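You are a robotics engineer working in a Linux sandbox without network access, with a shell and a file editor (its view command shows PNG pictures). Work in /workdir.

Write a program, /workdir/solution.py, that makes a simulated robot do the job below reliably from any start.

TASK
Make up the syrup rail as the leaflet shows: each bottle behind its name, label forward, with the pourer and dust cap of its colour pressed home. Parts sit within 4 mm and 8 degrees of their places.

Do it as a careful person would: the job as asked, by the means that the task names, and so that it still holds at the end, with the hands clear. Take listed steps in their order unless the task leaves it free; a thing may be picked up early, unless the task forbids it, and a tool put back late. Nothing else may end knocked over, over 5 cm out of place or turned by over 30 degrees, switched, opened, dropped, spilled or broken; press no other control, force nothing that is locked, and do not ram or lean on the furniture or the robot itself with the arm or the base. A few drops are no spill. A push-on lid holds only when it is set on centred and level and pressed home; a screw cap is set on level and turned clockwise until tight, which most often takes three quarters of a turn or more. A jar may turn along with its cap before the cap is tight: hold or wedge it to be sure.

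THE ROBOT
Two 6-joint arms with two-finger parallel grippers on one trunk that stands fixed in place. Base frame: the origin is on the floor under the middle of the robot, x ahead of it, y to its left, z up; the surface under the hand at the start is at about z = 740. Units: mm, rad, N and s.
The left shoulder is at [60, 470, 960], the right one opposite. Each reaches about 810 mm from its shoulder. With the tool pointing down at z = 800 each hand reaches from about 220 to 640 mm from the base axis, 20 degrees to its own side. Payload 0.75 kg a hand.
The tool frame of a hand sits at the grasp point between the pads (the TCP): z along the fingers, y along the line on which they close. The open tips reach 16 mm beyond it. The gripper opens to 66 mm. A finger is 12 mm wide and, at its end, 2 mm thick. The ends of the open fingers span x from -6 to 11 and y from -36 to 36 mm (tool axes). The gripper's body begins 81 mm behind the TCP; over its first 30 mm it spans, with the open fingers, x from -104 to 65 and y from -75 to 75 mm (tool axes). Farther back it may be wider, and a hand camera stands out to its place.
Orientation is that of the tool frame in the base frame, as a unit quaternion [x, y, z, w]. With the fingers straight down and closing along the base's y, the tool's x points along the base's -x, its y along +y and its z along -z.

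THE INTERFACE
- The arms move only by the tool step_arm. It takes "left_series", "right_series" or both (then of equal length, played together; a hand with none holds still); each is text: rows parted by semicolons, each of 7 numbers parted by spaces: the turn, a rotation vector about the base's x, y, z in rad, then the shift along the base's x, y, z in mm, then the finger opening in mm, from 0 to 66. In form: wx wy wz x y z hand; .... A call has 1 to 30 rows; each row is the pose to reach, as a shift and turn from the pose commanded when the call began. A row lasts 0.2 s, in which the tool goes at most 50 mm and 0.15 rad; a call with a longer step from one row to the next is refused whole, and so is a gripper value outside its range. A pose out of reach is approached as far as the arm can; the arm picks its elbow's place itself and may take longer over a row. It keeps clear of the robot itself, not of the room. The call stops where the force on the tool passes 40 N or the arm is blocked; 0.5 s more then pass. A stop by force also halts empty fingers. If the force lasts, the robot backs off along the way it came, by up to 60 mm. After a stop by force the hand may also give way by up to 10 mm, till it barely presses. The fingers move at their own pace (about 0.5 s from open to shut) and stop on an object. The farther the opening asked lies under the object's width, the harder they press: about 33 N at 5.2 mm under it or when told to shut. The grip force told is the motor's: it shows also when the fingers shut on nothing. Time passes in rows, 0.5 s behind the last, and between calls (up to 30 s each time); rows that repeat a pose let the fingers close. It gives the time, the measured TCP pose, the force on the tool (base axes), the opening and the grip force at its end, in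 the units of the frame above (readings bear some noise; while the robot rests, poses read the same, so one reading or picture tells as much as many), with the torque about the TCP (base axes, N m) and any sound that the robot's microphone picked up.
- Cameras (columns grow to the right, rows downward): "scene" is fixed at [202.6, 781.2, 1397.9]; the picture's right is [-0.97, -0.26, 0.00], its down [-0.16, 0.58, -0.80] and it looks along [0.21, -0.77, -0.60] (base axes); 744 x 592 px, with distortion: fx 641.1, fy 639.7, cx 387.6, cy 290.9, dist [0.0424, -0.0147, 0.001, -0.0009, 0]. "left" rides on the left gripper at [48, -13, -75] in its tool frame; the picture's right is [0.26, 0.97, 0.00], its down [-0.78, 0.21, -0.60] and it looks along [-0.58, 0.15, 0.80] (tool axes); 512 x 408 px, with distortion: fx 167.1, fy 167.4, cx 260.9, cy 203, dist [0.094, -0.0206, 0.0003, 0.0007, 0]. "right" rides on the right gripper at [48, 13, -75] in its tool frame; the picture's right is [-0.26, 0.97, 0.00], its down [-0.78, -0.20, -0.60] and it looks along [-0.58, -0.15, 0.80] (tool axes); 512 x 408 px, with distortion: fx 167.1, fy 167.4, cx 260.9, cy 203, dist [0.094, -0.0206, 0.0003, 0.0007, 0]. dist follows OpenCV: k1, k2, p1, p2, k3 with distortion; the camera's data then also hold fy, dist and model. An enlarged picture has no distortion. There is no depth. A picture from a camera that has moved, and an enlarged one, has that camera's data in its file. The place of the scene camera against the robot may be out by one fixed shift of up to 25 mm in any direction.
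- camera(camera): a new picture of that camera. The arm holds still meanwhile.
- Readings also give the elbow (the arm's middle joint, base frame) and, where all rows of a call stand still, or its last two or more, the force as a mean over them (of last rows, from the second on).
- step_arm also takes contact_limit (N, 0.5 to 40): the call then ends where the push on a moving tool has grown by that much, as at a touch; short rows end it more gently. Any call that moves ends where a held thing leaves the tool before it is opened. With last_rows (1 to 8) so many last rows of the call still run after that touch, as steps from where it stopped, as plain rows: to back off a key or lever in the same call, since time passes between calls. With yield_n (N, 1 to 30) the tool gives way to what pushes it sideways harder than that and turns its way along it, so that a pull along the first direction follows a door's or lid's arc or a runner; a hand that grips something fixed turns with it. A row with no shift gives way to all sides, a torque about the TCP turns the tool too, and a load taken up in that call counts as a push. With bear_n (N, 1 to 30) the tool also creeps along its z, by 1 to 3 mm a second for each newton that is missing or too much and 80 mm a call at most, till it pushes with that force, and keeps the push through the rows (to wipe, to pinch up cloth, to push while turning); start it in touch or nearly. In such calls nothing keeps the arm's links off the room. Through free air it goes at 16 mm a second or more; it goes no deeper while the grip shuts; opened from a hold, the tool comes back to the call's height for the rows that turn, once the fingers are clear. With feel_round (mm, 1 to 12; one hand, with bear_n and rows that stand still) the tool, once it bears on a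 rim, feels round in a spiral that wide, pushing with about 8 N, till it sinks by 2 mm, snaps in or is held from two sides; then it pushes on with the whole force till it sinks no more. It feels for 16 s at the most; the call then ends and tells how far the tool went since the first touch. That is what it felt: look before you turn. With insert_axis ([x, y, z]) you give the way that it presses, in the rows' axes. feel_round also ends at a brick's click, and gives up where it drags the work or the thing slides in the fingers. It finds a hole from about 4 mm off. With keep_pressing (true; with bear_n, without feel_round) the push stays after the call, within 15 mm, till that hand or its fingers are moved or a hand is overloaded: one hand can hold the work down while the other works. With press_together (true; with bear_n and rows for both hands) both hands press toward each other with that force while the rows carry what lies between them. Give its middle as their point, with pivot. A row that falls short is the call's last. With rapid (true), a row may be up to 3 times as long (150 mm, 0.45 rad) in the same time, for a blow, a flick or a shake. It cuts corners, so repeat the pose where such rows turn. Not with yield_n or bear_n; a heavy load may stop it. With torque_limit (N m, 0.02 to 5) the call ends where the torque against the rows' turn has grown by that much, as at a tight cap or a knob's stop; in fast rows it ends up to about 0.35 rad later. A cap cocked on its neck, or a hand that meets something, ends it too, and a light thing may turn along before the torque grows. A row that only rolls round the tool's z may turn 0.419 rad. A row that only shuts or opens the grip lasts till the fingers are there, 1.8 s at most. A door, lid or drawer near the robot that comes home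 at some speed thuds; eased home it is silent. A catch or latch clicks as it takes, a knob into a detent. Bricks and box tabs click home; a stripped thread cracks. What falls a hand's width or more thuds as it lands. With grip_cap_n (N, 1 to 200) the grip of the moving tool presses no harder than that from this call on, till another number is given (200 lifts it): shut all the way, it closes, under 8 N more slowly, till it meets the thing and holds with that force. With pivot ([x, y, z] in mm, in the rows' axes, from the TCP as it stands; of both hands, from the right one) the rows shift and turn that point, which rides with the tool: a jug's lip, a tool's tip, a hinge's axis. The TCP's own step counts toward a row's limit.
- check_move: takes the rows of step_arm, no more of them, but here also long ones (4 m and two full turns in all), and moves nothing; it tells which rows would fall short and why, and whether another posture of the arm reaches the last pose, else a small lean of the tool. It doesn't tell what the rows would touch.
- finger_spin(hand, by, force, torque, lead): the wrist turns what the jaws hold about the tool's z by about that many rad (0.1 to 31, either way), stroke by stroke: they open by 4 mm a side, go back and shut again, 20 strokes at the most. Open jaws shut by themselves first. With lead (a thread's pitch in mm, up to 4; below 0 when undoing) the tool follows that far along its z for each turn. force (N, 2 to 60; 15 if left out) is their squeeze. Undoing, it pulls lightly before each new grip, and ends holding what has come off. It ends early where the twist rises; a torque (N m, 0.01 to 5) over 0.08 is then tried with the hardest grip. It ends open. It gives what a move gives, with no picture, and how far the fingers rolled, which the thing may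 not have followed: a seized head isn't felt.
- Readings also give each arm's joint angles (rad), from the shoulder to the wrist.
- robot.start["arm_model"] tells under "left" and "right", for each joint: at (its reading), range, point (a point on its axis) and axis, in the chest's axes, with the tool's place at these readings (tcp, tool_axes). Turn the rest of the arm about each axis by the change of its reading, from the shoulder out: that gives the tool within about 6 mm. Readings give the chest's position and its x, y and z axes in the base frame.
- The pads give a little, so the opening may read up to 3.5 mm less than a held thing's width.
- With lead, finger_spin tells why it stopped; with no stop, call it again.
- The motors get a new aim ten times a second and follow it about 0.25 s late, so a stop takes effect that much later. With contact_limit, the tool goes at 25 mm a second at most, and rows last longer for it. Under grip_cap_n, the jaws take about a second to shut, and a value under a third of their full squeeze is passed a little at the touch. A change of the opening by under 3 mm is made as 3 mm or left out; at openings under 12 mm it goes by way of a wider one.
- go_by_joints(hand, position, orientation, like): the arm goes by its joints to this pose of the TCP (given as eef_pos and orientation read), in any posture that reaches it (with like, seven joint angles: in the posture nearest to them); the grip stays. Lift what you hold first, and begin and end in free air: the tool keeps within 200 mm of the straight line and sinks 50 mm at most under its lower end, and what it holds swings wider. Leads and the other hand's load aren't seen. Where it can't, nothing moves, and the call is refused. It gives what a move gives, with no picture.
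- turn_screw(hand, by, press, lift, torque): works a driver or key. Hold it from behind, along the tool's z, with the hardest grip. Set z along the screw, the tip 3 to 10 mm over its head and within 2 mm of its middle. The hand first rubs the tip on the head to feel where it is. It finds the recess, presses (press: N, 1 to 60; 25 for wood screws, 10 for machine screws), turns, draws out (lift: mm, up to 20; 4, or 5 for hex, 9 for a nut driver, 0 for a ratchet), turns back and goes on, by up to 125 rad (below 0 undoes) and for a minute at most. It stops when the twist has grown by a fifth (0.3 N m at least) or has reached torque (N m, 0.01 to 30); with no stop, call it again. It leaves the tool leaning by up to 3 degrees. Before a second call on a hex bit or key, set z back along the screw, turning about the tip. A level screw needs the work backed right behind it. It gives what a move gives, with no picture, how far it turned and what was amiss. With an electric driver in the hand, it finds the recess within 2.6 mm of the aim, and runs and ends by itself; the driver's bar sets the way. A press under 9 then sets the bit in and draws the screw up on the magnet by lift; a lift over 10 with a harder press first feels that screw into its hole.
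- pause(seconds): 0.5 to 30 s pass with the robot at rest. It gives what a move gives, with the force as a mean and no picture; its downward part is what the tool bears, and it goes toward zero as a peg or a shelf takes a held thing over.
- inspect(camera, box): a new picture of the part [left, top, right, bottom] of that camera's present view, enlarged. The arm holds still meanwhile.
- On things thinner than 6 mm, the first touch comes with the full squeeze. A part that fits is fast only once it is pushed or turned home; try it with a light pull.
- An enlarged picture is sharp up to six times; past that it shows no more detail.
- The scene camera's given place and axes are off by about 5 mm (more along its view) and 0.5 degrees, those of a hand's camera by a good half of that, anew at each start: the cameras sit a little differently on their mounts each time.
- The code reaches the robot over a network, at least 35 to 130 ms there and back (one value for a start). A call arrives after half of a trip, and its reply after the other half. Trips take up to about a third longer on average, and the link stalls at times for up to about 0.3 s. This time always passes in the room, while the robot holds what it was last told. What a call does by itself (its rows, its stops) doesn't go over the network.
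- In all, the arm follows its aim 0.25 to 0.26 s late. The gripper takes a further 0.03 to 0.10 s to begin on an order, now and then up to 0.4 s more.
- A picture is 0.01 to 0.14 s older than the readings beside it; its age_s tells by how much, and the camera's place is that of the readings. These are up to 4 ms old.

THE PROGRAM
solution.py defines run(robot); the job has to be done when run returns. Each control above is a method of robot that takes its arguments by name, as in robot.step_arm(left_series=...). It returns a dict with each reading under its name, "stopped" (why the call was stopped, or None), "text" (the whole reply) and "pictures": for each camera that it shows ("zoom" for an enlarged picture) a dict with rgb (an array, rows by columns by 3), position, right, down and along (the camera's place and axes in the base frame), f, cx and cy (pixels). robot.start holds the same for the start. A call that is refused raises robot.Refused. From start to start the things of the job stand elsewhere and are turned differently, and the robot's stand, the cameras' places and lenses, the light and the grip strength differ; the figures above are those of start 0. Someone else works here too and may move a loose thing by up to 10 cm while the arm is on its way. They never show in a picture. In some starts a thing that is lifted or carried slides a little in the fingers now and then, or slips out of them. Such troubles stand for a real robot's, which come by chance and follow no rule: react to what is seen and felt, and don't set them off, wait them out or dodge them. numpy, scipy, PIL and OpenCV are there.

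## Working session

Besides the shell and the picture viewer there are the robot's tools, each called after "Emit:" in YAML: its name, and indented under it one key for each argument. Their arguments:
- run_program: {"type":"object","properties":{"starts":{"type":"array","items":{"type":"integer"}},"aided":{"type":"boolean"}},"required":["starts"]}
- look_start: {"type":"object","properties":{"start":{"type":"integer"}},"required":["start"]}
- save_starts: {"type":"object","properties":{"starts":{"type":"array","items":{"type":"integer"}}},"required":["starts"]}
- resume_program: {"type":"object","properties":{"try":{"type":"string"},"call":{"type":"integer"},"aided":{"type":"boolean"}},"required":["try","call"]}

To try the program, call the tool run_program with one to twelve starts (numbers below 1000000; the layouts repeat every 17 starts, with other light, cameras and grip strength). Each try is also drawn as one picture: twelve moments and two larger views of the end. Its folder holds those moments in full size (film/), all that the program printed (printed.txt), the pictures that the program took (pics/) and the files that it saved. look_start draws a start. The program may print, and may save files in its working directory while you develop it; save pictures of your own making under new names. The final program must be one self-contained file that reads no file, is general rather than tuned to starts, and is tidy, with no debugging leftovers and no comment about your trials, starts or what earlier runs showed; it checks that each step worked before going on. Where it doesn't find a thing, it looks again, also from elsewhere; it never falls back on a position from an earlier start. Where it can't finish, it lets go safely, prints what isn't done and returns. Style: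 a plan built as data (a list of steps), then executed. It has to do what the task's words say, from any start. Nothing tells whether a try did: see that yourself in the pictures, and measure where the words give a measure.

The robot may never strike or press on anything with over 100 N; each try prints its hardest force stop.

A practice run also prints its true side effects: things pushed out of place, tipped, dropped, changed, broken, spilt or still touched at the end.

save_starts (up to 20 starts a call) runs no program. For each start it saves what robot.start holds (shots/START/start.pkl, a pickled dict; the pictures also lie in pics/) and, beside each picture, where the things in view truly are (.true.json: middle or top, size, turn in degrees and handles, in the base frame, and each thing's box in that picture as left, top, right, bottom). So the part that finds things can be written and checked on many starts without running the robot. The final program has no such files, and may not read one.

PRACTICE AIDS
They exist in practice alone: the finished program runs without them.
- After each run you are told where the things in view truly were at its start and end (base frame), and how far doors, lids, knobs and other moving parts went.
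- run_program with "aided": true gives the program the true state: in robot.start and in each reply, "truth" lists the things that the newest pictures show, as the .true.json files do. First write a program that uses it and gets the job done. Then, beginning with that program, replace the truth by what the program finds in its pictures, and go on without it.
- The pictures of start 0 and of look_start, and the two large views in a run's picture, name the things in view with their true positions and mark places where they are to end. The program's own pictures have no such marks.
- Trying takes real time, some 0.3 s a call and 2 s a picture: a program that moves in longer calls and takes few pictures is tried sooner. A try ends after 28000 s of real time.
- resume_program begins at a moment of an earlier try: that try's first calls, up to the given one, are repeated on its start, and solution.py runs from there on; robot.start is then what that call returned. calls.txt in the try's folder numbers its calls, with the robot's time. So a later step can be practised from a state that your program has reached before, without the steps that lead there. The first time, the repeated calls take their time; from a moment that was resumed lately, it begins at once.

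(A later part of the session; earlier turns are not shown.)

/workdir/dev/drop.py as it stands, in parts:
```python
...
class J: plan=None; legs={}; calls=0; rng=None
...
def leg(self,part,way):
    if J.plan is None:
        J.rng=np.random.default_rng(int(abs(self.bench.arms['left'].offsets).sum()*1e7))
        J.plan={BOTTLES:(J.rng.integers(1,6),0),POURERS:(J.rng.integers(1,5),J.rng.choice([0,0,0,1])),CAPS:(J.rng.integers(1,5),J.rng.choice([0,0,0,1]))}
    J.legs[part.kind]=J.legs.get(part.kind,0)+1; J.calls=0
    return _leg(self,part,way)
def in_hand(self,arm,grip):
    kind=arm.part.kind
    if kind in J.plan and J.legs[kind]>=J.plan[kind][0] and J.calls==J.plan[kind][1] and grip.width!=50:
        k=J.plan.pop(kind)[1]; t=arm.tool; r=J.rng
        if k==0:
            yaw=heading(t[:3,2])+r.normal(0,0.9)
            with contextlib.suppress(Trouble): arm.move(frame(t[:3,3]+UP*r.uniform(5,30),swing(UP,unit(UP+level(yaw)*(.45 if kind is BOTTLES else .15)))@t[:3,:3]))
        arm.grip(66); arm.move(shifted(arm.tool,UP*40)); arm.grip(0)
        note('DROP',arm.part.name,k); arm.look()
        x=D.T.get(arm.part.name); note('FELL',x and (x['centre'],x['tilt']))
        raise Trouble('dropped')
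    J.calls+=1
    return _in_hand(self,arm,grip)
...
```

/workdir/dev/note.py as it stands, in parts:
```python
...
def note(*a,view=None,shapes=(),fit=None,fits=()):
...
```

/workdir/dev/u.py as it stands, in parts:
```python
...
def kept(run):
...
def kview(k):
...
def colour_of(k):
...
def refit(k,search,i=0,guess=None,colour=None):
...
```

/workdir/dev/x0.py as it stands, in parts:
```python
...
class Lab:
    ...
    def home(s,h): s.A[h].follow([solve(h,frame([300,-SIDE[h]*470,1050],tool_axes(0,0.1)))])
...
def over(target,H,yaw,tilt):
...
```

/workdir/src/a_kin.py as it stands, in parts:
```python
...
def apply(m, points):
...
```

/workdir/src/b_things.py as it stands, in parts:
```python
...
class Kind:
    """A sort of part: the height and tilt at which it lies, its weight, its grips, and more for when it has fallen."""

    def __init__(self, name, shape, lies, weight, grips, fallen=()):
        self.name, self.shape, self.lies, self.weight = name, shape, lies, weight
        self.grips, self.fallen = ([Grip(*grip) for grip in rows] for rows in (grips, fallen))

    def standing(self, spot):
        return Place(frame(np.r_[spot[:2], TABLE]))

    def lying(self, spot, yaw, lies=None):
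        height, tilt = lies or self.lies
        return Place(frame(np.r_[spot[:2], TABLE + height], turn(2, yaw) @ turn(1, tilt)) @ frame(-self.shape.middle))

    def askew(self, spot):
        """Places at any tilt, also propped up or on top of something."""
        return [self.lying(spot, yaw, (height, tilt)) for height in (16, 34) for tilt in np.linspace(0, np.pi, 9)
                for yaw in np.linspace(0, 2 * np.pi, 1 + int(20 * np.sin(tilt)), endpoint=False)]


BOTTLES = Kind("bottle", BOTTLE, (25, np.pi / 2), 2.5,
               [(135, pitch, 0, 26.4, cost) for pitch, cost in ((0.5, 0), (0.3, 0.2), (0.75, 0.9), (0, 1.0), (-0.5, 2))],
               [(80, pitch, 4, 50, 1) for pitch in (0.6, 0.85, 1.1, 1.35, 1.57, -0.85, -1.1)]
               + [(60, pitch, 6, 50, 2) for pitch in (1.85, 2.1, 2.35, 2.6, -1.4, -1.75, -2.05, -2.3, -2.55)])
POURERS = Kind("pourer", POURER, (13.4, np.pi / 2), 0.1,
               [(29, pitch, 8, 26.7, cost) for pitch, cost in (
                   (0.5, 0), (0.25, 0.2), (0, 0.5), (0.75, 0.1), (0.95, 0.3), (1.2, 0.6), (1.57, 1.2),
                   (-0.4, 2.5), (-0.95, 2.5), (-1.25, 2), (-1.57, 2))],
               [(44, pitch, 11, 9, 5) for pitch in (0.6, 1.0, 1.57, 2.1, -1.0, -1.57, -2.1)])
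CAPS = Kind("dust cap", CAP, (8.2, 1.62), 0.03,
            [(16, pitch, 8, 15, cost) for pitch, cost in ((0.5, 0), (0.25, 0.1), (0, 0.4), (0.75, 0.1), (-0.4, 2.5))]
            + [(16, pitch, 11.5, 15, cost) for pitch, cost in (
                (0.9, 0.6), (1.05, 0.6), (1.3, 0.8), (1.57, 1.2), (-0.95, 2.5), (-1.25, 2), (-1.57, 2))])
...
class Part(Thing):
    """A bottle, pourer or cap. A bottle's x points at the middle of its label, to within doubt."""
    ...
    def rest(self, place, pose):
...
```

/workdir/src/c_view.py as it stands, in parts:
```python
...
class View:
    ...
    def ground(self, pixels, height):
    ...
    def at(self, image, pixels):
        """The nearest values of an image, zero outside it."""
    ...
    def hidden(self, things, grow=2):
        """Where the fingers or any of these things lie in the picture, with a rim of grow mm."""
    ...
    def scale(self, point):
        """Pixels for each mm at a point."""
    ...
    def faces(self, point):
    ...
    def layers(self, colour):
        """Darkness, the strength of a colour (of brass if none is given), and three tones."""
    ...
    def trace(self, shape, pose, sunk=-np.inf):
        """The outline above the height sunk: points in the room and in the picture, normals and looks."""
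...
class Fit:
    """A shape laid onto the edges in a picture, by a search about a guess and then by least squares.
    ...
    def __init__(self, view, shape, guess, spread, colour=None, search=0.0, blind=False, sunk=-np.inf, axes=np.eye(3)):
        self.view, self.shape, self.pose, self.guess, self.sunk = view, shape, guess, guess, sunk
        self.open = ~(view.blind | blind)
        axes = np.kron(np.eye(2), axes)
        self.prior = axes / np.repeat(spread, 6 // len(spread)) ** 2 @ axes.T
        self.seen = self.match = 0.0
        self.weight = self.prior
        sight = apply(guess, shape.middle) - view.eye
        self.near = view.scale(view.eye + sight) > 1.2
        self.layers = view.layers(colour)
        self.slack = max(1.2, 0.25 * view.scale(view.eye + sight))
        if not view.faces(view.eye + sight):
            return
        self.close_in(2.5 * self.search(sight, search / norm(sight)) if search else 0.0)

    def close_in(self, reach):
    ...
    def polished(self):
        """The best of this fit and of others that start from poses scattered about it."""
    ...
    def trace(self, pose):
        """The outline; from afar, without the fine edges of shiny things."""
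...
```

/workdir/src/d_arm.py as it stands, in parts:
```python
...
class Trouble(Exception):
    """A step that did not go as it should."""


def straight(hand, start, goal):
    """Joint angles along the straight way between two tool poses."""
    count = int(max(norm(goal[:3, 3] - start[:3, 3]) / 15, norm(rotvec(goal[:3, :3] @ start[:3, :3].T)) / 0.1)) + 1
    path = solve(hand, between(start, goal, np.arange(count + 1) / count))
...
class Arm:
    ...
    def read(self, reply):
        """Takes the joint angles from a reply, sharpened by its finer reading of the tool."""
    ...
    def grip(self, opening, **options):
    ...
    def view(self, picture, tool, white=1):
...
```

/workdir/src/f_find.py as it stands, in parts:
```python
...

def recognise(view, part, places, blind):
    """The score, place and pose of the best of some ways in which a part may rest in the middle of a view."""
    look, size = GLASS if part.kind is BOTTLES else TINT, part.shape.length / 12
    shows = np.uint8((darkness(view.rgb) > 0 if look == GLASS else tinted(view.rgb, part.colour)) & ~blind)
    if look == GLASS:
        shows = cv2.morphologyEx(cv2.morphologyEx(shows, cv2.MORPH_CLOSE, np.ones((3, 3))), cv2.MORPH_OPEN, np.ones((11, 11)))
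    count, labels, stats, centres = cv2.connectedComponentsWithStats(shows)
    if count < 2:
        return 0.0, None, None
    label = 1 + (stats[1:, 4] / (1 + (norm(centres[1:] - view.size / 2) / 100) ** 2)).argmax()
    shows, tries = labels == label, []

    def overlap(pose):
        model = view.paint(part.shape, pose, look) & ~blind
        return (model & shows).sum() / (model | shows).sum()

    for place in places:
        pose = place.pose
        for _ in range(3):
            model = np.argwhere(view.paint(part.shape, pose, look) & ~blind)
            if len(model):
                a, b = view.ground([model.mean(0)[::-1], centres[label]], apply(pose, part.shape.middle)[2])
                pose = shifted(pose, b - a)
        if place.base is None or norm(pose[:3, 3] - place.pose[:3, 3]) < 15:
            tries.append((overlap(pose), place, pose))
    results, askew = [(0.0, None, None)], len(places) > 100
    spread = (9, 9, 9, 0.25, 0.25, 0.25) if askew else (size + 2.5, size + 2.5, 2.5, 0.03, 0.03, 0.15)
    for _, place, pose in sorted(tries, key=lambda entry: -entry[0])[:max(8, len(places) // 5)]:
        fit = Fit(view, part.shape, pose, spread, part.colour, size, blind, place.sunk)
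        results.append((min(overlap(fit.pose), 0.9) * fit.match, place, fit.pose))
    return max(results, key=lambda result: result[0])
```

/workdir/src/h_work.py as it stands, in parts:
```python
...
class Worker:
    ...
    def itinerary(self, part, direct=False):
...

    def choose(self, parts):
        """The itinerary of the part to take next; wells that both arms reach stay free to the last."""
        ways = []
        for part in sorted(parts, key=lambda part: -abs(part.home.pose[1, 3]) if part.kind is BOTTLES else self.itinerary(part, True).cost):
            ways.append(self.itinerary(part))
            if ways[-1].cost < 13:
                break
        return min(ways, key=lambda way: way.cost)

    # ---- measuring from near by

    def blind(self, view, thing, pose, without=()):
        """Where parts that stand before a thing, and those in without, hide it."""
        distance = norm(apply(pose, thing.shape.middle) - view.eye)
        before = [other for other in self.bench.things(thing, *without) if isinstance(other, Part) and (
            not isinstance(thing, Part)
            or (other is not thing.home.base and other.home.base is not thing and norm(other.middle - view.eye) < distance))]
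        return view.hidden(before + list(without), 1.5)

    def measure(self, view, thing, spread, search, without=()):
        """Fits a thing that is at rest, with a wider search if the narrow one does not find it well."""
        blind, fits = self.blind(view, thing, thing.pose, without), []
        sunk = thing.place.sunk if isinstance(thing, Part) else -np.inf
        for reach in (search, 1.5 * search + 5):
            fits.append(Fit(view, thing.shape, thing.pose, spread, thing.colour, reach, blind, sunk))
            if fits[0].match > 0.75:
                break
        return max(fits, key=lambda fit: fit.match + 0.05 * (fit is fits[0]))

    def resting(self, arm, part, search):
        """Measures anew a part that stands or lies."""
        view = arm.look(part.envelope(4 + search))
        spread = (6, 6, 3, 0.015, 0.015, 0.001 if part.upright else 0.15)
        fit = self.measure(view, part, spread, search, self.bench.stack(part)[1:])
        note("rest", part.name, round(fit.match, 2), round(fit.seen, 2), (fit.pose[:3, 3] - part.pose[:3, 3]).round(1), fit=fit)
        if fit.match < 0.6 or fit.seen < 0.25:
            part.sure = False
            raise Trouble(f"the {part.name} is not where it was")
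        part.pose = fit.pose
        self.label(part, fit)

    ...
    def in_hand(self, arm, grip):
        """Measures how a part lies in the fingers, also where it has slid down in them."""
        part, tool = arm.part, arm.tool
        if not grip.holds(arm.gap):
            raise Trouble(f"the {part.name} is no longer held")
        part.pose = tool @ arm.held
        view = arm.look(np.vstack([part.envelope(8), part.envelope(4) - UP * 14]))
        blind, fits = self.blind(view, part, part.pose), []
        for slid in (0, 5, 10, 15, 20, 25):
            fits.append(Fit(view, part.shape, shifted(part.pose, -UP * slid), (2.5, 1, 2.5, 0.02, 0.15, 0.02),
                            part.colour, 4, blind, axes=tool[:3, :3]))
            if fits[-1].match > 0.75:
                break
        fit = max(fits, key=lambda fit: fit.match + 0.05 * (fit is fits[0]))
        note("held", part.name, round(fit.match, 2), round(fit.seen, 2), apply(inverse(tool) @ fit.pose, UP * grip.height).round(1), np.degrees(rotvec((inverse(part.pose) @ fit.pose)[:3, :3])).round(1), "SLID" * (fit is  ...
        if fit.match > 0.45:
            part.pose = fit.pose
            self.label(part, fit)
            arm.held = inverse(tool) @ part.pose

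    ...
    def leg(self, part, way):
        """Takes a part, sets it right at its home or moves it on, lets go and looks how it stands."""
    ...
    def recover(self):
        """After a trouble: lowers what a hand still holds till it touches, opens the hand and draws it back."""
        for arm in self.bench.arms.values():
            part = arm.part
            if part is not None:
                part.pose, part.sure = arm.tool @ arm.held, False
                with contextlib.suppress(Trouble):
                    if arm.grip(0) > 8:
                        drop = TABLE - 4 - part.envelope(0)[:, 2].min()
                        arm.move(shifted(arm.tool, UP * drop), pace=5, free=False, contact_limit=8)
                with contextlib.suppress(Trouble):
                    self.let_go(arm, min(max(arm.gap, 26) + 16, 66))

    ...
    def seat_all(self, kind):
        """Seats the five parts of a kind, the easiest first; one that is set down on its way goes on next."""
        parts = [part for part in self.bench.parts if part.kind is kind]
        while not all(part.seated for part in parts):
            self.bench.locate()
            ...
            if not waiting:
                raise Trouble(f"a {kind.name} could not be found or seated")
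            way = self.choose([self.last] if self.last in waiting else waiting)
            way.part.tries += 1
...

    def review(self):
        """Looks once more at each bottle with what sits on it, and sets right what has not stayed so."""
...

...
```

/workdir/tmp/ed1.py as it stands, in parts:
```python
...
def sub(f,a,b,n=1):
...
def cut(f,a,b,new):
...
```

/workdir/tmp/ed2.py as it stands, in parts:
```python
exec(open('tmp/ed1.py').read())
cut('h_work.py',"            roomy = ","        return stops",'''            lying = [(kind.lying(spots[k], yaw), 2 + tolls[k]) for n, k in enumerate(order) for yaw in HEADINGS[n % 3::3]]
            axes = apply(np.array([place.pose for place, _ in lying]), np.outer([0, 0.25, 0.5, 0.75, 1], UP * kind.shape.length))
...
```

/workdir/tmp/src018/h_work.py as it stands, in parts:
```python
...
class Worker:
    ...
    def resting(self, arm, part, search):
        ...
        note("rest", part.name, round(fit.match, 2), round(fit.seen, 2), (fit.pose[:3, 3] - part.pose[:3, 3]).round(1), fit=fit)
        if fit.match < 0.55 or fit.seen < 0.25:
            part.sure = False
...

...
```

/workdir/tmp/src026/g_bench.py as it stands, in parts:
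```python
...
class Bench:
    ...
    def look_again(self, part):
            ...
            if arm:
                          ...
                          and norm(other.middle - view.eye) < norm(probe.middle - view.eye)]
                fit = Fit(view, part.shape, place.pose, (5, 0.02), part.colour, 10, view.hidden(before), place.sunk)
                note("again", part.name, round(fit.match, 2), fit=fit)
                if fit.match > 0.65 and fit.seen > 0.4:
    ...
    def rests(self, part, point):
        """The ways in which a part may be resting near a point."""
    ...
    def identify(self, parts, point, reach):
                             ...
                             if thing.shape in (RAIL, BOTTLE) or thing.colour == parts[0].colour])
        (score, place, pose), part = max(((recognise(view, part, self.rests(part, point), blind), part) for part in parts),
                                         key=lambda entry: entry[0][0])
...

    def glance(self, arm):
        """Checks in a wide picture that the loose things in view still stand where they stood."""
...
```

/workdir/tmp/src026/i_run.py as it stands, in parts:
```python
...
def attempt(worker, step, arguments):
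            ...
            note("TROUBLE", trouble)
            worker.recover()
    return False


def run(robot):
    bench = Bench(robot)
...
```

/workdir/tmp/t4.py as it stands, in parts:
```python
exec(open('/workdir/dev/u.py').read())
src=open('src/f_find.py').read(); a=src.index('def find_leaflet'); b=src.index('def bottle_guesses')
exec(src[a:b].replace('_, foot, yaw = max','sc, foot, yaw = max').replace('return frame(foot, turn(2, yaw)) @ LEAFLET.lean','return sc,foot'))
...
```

View /workdir/tmp/a.png

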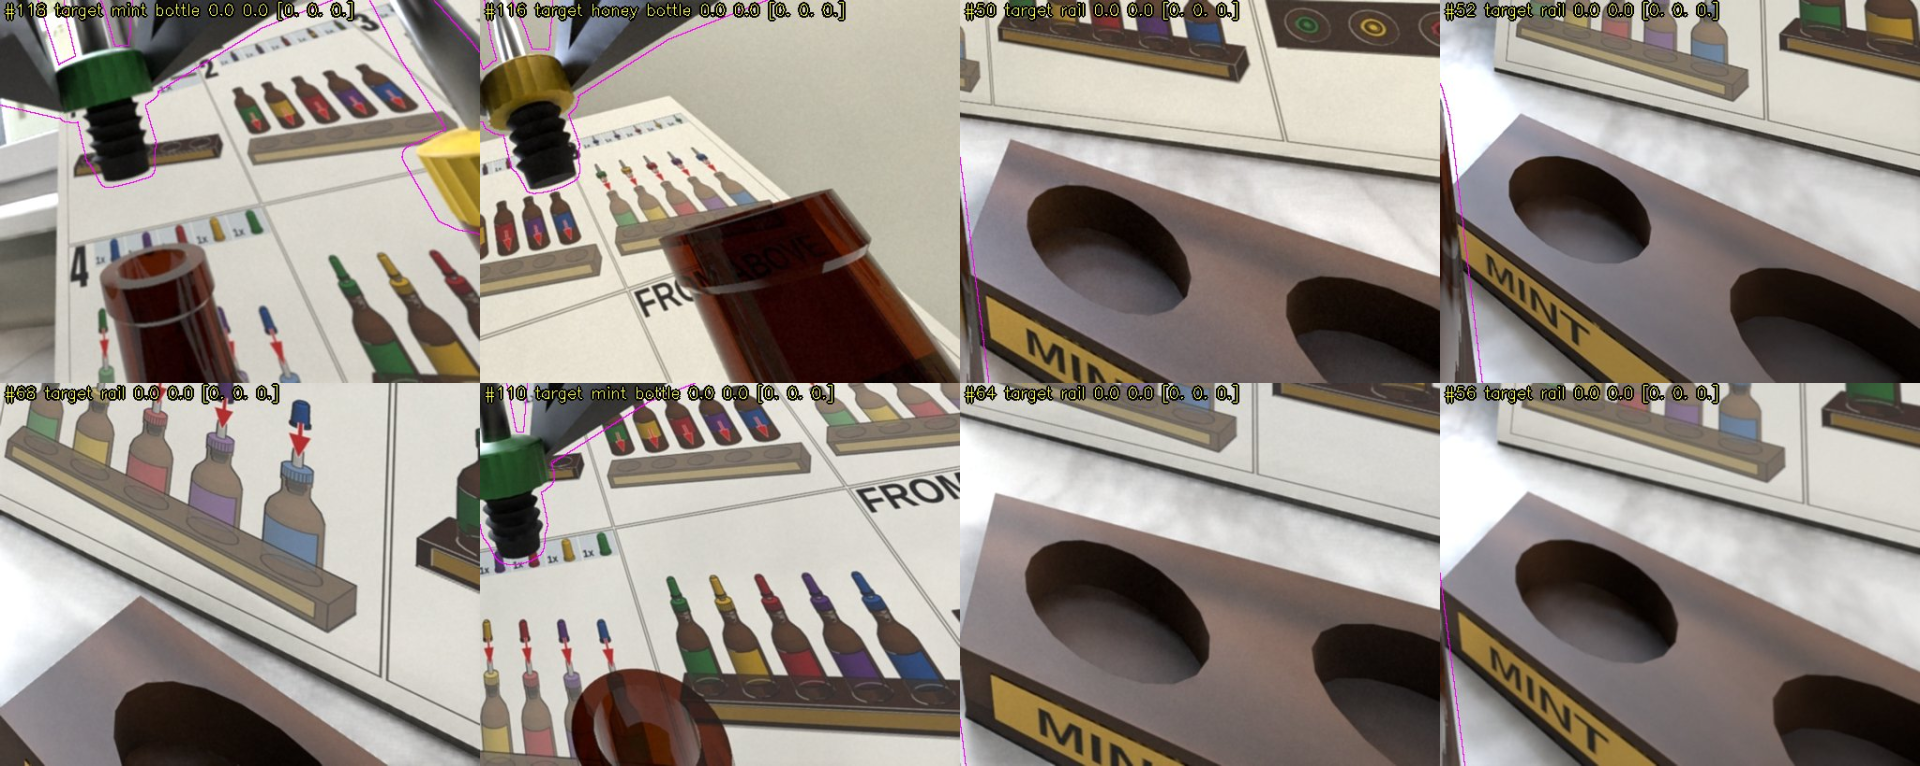

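```bash
cd /workdir; python3 - <<'E'
exec(open('tmp/ed1.py').read())
cut('c_view.py','''        sight = apply(guess, shape.middle) - view.eye''','''        self.close_in(2.5''','''        middle = apply(guess, shape.middle)
        if not view.faces(middle):
            points, pixels, _, _ = view.trace(shape, guess, sunk)
            if not view.at(self.open, pixels).any():
                return
            middle = points[view.at(self.open, pixels)].mean(0)
        self.near, self.slack = view.scale(middle) > 1.2, max(1.2, 0.25 * view.scale(middle))
        self.layers, sight = view.layers(colour), middle - view.eye
''')
sub('h_work.py','''                break
        return max(fits, key=lambda fit: fit.match + 0.05 * (fit is fits[0]))''','''                break
        return best_of(fits)''')
sub('h_work.py','''fit = max(fits, key=lambda fit: fit.match + 0.05 * (fit is fits[0]))''','fit = best_of(fits)')
sub('h_work.py','''"SLID" * (fit is not fits[0])''','''"SLID" * (fit.guess is not fits[0].guess)''')
open('src/c_view.py','a').write('''

def best_of(fits):
    """The first of some fits, or another that is clearly better; polished."""
    return max(fits, key=lambda fit: fit.match + 0.05 * (fit is fits[0])).polished()
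''')
sub('h_work.py','spread = (6, 6, 3, 0.015, 0.015, 0.001 if part.upright else 0.15)','''tilt = 0.015 if part.place.base else 0.1 if part.kind is POURERS or part.place.askew else 0.03
        spread = (6, 6, 3, tilt, tilt, 0.001 if part.upright else 0.15)''')
sub('h_work.py','''tilt = 0.015 if part.place.base else 0.1 if part.kind is POURERS or part.place.askew else 0.03
        spread = (6, 6, 3, tilt, tilt, 0.001 if part.upright else 0.15)''','''spread = (6, 6, 3, 0.015, 0.015, 0.001) if part.upright else (6, 6, 3, 0.08, 0.08, 0.15)''')
sub('h_work.py','if fit.match < 0.6 or fit.seen < 0.25:','if fit.match < 0.55 or fit.seen < 0.25:')
sub('h_work.py','if arm.grip(0) > 8:','if arm.grip(0) > 4:')
cut('f_find.py','def recognise(','''    look, size''','''def recognise(view, part, places, blind, loose=False):
    """The score, place and pose of the best of some ways in which a part may rest in the middle of a view."""
''')
cut('f_find.py','''    results, askew =''',None,'''    spread = (9, 9, 9, 0.25, 0.25, 0.25) if loose else (size + 2.5, size + 2.5, 2.5, 0.03, 0.03, 0.15)
    fits = [(Fit(view, part.shape, pose, spread, part.colour, size, blind, place.sunk), place)
            for _, place, pose in sorted(tries, key=lambda entry: -entry[0])[:48 if loose else 8]]
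    fits.sort(key=lambda entry: -overlap(entry[0].pose) * entry[0].match)
    fits = [(fit.polished(), place) for fit, place in fits[:3]]
    return max([(min(overlap(fit.pose), 0.9) * fit.match, place, fit.pose) for fit, place in fits],
               key=lambda result: result[0], default=(0.0, None, None))
''')
cut('g_bench.py','''        (score, place, pose), part = max(''','''    def glance(''','''        results = [(*recognise(view, part, self.rests(part, point), blind), part) for part in parts]
        if max(result[0] for result in results) < 0.55:
            results += [(*recognise(view, part, part.kind.askew(point), blind, True), part) for part in parts]
        score, place, pose, part = max(results, key=lambda result: result[0])
        note("identify", part.name, round(score, 2), len(results), view=view, shapes=[(part.shape, pose)] if place else [])
        if score > 0.47:
            part.rest(place, pose)
            part.doubt = np.pi

''')
sub('g_bench.py','''view.hidden(before), place.sunk)
''','''view.hidden(before), place.sunk).polished()
''')
sub('d_arm.py','''    """A step that did not go as it should."""
''','''    """A step that did not go as it should."""


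class Hopeless(Exception):
    """A step that is not worth another try."""
''')
cut('h_work.py','    def choose(','    # ---- measuring','''    def choose(self, parts):
        """The itinerary to follow next: that of a part under way, else the first easy one.

        Wells that both arms reach stay free to the last.
        """
        def rank(part):
            if part is self.last:
                return -np.inf
            return -abs(part.home.pose[1, 3]) if part.kind is BOTTLES else self.itinerary(part, True).cost

        ways = []
        for part in sorted(parts, key=rank):
            ways.append(self.itinerary(part))
            if ways[-1].cost < (np.inf if part is self.last else 13):
                break
        return min(ways, key=lambda way: way.cost)

''')
cut('h_work.py','''                raise Trouble(f"a {kind.name} could''','''    def review(''','''                raise Hopeless(f"a {kind.name} could not be found, reached or seated")
            way = self.choose(waiting)
            part = self.last = way.part
            part.tries += 1
            note("LEG", part.name, way.hand, way.grip.pitch, round(way.cost, 1))
            if np.isinf(way.cost):
                part.tries, part.sure = part.tries + 3, False
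                raise Trouble(f"no way was found to take the {part.name}")
            self.leg(part, way)

''')
sub('h_work.py','''"""Seats the five parts of a kind, the easiest first; one that is set down on its way goes on next."""''','''"""Seats the five parts of a kind."""''')
sub('i_run.py','''            worker.recover()
''','''            worker.recover()
        except Hopeless as reason:
            print(f"Giving up: {reason}.")
            break
''')
cut('b_things.py','    def askew(','\n\nBOTTLES =','''    def askew(self, spot):
        """Places at any tilt, also propped up or on top of something."""
        return [self.lying(spot, yaw, (self.lies[0] + lift, tilt)) for lift in (3, 21)
                for tilt in np.linspace(0, np.pi, 9)
                for yaw in np.linspace(0, 2 * np.pi, 1 + int(20 * np.sin(tilt)), endpoint=False)]
''')
E
cat > tmp/t32.py <<'E'
exec(open('dev/u.py').read())
for run,n in(('024_start9',118),('025_start29',116),('025_start29',118),('025_start29',50),('024_start10',52),('025_start32',68),('025_start32',110),('026_start31',64),('026_start27',56)):
    k=kept(run)[1][n]; f=refit(k,8).polished(); print(run,n,round(f.match,2),round(f.seen,2),(f.pose-f.guess)[:3,3])
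for d in sorted(glob.glob('runs/026_*/keep.pkl')):
    for k in pickle.load(open(d,'rb'))[1]:
        if k['a'][0]=='identify' and float(k['a'][2])<.7:
            v=kview(k); kind=BOTTLES if 'bottle' in k['a'][1] else POURERS if 'pourer' in k['a'][1] else CAPS; p=Part(kind,colour_of(k),None); pt=v.ground(v.size/2,755); t0=time.time()
            s=[round(recognise(v,q,q.kind.askew(pt),v.blind,True)[0],2) for q in ([p] if kind is BOTTLES else [p,Part(CAPS,p.colour,None)])]
            print(d[9:16],k['n'],*k['a'][1:3],*s,round(time.time()-t0),end=' | ')
E
python3 tmp/t32.py
```

```text
Still running in the background as job /tmp/bash_jobs.1000/fb74d2f74ef7 (pid 2657).
```

```bash
cat /tmp/bash_jobs.1000/fb74d2f74ef7/stdout /tmp/bash_jobs.1000/fb74d2f74ef7/stderr | sed 's/ pourer/P/g; s/ bottle/B/g; s/start//g'
```

```text
024_9 118 0.92 0.31 [ 0.39 -0.16 -0.19]
025_29 116 0.93 0.28 [ 0.41 -2.16 -4.45]
025_29 118 0.85 0.35 [ 1.5  -2.09 -3.99]
025_29 50 0.92 0.2 [0.08 0.58 1.02]
024_10 52 0.99 0.24 [ 1.19  0.92 -0.6 ]
025_32 68 1.0 0.08 [1.13 0.42 0.42]
025_32 110 0.92 0.3 [-0.12  0.06 -0.39]
026_31 64 0.93 0.21 [0.16 1.07 2.06]
026_27 56 0.96 0.22 [-0.26  1.08  0.76]
18 13 orgeatB 0.02 0.04 7 | 18 70 orgeatB 0.02 0.06 6 | 18 110 redP 0.0 0.17 0.9 10 | 18 111 redP 0.56 0.58 0.41 9 | 19 18 orgeatB 0.03 0.09 6 | 19 19 orgeatB 0.01 0.03 6 | 19 20 orgeatB 0.06 0.05 6 | 21 81 purpleP 0.3 0.54 0.66 11 | 21 82 purpleP 0.2 0.54 0.54 11 | 21 83 purpleP 0.0 0.49 0.38 10 | 21 84 purpleP 0.0 0.42 0.34 10 | 21 85 purpleP 0.0 0.53 0.36 11 | 21 86 purpleP 0.0 0.44 0.41 11 | 21 87 purpleP 0.0 0.51 0.58 12 | 21 88 purpleP 0.39 0.68 0.51 9 | 21 89 purpleP 0.0 0.48 0.37 11 | 21 90 purpleP 0.36 0.55 0.56 11 | 21 100 purpleP 0.0 0.48 0.48 10 | 21 101 purpleP 0.2 0.55 0.5 12 | 21 102 purpleP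 0.0 0.48 0.57 12 | 21 103 purpleP 0.0 0.46 0.41 9 | 21 104 purpleP 0.0 0.53 0.42 11 | 21 105 purpleP 0.0 0.44 0.4 12 | 21 106 purpleP 0.0 0.52 0.59 12 | 21 107 purpleP 0.0 0.57 0.52 10 | 21 108 purpleP 0.0 0.51 0.42 11 | 21 109 purpleP 0.0 0.52 0.55 11 | 22 68 yellowP 0.64 0.04 0.08 10 | 26 101 purpleP 0.58 0.68 0.58 10 | 26 103 purpleP 0.62 0.71 0.69 11 | 26 105 purpleP 0.61 0.72 0.62 10 | 26 107 purpleP 0.62 0.69 0.63 12 | 26 118 purpleP 0.0 0.0 0.0 0 | 26 119 purpleP 0.09 0.16 0.9 10 | 26 137 purpleP 0.0 0.18 0.9 10 | 26 138 purpleP 0.0 0.0 0.0 0 | 26 139 purpleP 0.04 0.16 0.9 10 | 26 140 purpleP 0.0 0.17 0.9 9 | 27 5 yellowP 0.66 0.72 0.54 9 | 27 28 violetB 0.02 0.02 6 | 27 99 purpleP 0.0 0.24 0.9 10 | 27 100 purpleP 0.0 0.22 0.87 10 | 27 101 purpleP 0.0 0.24 0.89 10 | 27 111 purpleP 0.0 0.25 0.9 10 | 27 112 purpleP 0.0 0.22 0.9 10 | 27 113 purpleP 0.0 0.2 0.89 10 | 28 33 violetB 0.01 0.03 7 | 28 34 violetB 0.61 0.09 8 | 28 106 redP 0.2 0.59 0.69 10 | 28 107 redP 0.0 0.61 0.64 11 | 28 108 redP 0.24 0.62 0.57 11 | 28 109 redP 0.0 0.74 0.47 9 | 28 110 redP 0.0 0.18 0.9 10 | 28 111 redP 0.3 0.79 0.35 9 | 28 112 redP 0.18 0.6 0.65 12 | 28 113 redP 0.0 0.71 0.44 12 | 28 114 redP 0.0 0.19 0.9 10 | 28 124 redP 0.2 0.6 0.65 9 | 28 125 redP 0.0 0.6 0.71 10 | 28 126 redP 0.29 0.71 0.52 10 | 28 127 redP 0.17 0.75 0.4 8 | 28 128 redP 0.0 0.21 0.9 9 | 28 129 redP 0.36 0.78 0.37 8 | 28 130 redP 0.3 0.67 0.53 10 | 28 131 redP 0.17 0.76 0.41 8 | 28 132 redP 0.0 0.19 0.9 9 | 31 101 redP 0.35 0.7 0.4 8 | 31 102 redP 0.5 0.8 0.53 9 | 31 103 redP 0.51 0.68 0.64 9 | 31 105 redP 0.3 0.74 0.38 8 | 31 106 redP 0.61 0.79 0.65 8 | 31 108 redP 0.31 0.75 0.43 8 | 31 109 redP 0.51 0.79 0.59 9 | 31 111 redP 0.3 0.75 0.41 8 | 31 112 redP 0.59 0.77 0.68 8 | 31 114 redP 0.29 0.73 0.42 7 | 31 115 redP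 0.6 0.75 0.65 7 | 31 117 redP 0.29 0.69 0.38 9 | 31 118 redP 0.0 0.2 0.9 8 | 31 119 redP 0.5 0.8 0.59 9 | 31 121 redP 0.3 0.77 0.39 8 | 31 122 redP 0.5 0.78 0.59 9 | 31 124 redP 0.31 0.75 0.41 8 | 31 125 redP 0.6 0.76 0.69 8 | 31 127 redP 0.28 0.75 0.37 8 | 31 128 redP 0.53 0.78 0.56 9 | 31 130 redP 0.28 0.73 0.41 8 | 31 131 redP 0.59 0.78 0.64 8 | 31 133 redP 0.32 0.76 0.39 9 | 31 134 redP 0.52 0.79 0.57 9 | 31 136 redP 0.31 0.73 0.39 9 | 31 137 redP 0.61 0.78 0.68 9 | 31 139 redP 0.28 0.73 0.38 10 | 31 140 redP 0.61 0.76 0.66 8 | 31 142 redP 0.3 0.74 0.66 8 | 31 143 redP 0.6 0.75 0.67 8 | 
```

```bash
cd /workdir; for k in "dust cap" pourer; do cat runs/02[345]*/log.txt | grep -a "identify .* $k" | awk '{print $(NF-1)}' | sort -n | awk '{a[NR]=$1} END{print NR; for(i=1;i<=14;i++) printf a[i]" "; print ""}'; done
```

```text
104
0.84 0.84 0.84 0.86 0.87 0.87 0.88 0.89 0.89 0.89 0.89 0.89 0.89 0.89 
100
0.61 0.64 0.64 0.7 0.75 0.76 0.76 0.76 0.76 0.77 0.77 0.77 0.77 0.77 
```

```bash
cd /workdir; python3 - <<'E'
exec(open('tmp/ed1.py').read())
sub('b_things.py','''    """A sort of part: the height and tilt at which it lies, its weight, its grips, and more for when it has fallen."""

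    def __init__(self, name, shape, lies, weight, grips, fallen=()):
        self.name, self.shape, self.lies, self.weight = name, shape, lies, weight
''','''    """A sort of part.

    lies: the height and tilt at which it lies; likeness: the least score by which it is recognised;
    fallen: further grips for when it has fallen over.
    """

    def __init__(self, name, shape, lies, weight, likeness, grips, fallen=()):
        self.name, self.shape, self.lies, self.weight, self.likeness = name, shape, lies, weight, likeness
''')
sub('b_things.py','(25, np.pi / 2), 2.5,','(25, np.pi / 2), 2.5, 0.5,')
sub('b_things.py','(13.4, np.pi / 2), 0.1,','(13.4, np.pi / 2), 0.1, 0.47,')
sub('b_things.py','(8.2, 1.62), 0.03,','(8.2, 1.62), 0.03, 0.72,')
cut('g_bench.py','''        results = [(*recognise(view''','''    def glance(''','''        results = [(*recognise(view, part, self.rests(part, point), blind), part) for part in parts]
        if max(result[0] for result in results) < 0.08:
            results += [(*recognise(view, part, part.kind.askew(point), blind, True), part) for part in parts]
        score, place, pose, part = max(results, key=lambda result: result[0])
        note("identify", part.name, round(score, 2), len(results), view=view, shapes=[(part.shape, pose)] if place else [])
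        if score > 0:
            part.rest(place, pose)
            part.doubt = np.pi

''')
sub('f_find.py','''    """The score, place and pose of the best of some ways in which a part may rest in the middle of a view."""
''','''    """The score, place and pose of the best of some ways in which a part may rest in the middle of a view.

    The score lies above zero where the part is recognised.
    """
''')
sub('f_find.py','        return 0.0, None, None','        return -1.0, None, None')
sub('f_find.py','''    return max([(min(overlap(fit.pose), 0.9) * fit.match, place, fit.pose) for fit, place in fits],
               key=lambda result: result[0], default=(0.0, None, None))''','''    results = [(min(overlap(fit.pose), 0.9) * fit.match - part.kind.likeness, place, fit.pose) for fit, place in fits]
    return max(results, key=lambda result: result[0], default=(-1.0, None, None))''')
s=open('dev/drop.py').read()
s=s.replace("J.plan={BOTTLES:(J.rng.integers(1,6),0),POURERS:(J.rng.integers(1,5),J.rng.choice([0,0,0,1])),CAPS:(J.rng.integers(1,5),J.rng.choice([0,0,0,1]))}","J.plan={POURERS:(J.rng.integers(1,5),0),CAPS:(J.rng.integers(1,5),0)}")
s=s.replace("r.uniform(5,30)","r.uniform(0,15)")
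open('dev/drop.py','w').write(s)
E
./build.sh dev/note.py dev/drop.py
```

```text
(no output)
```

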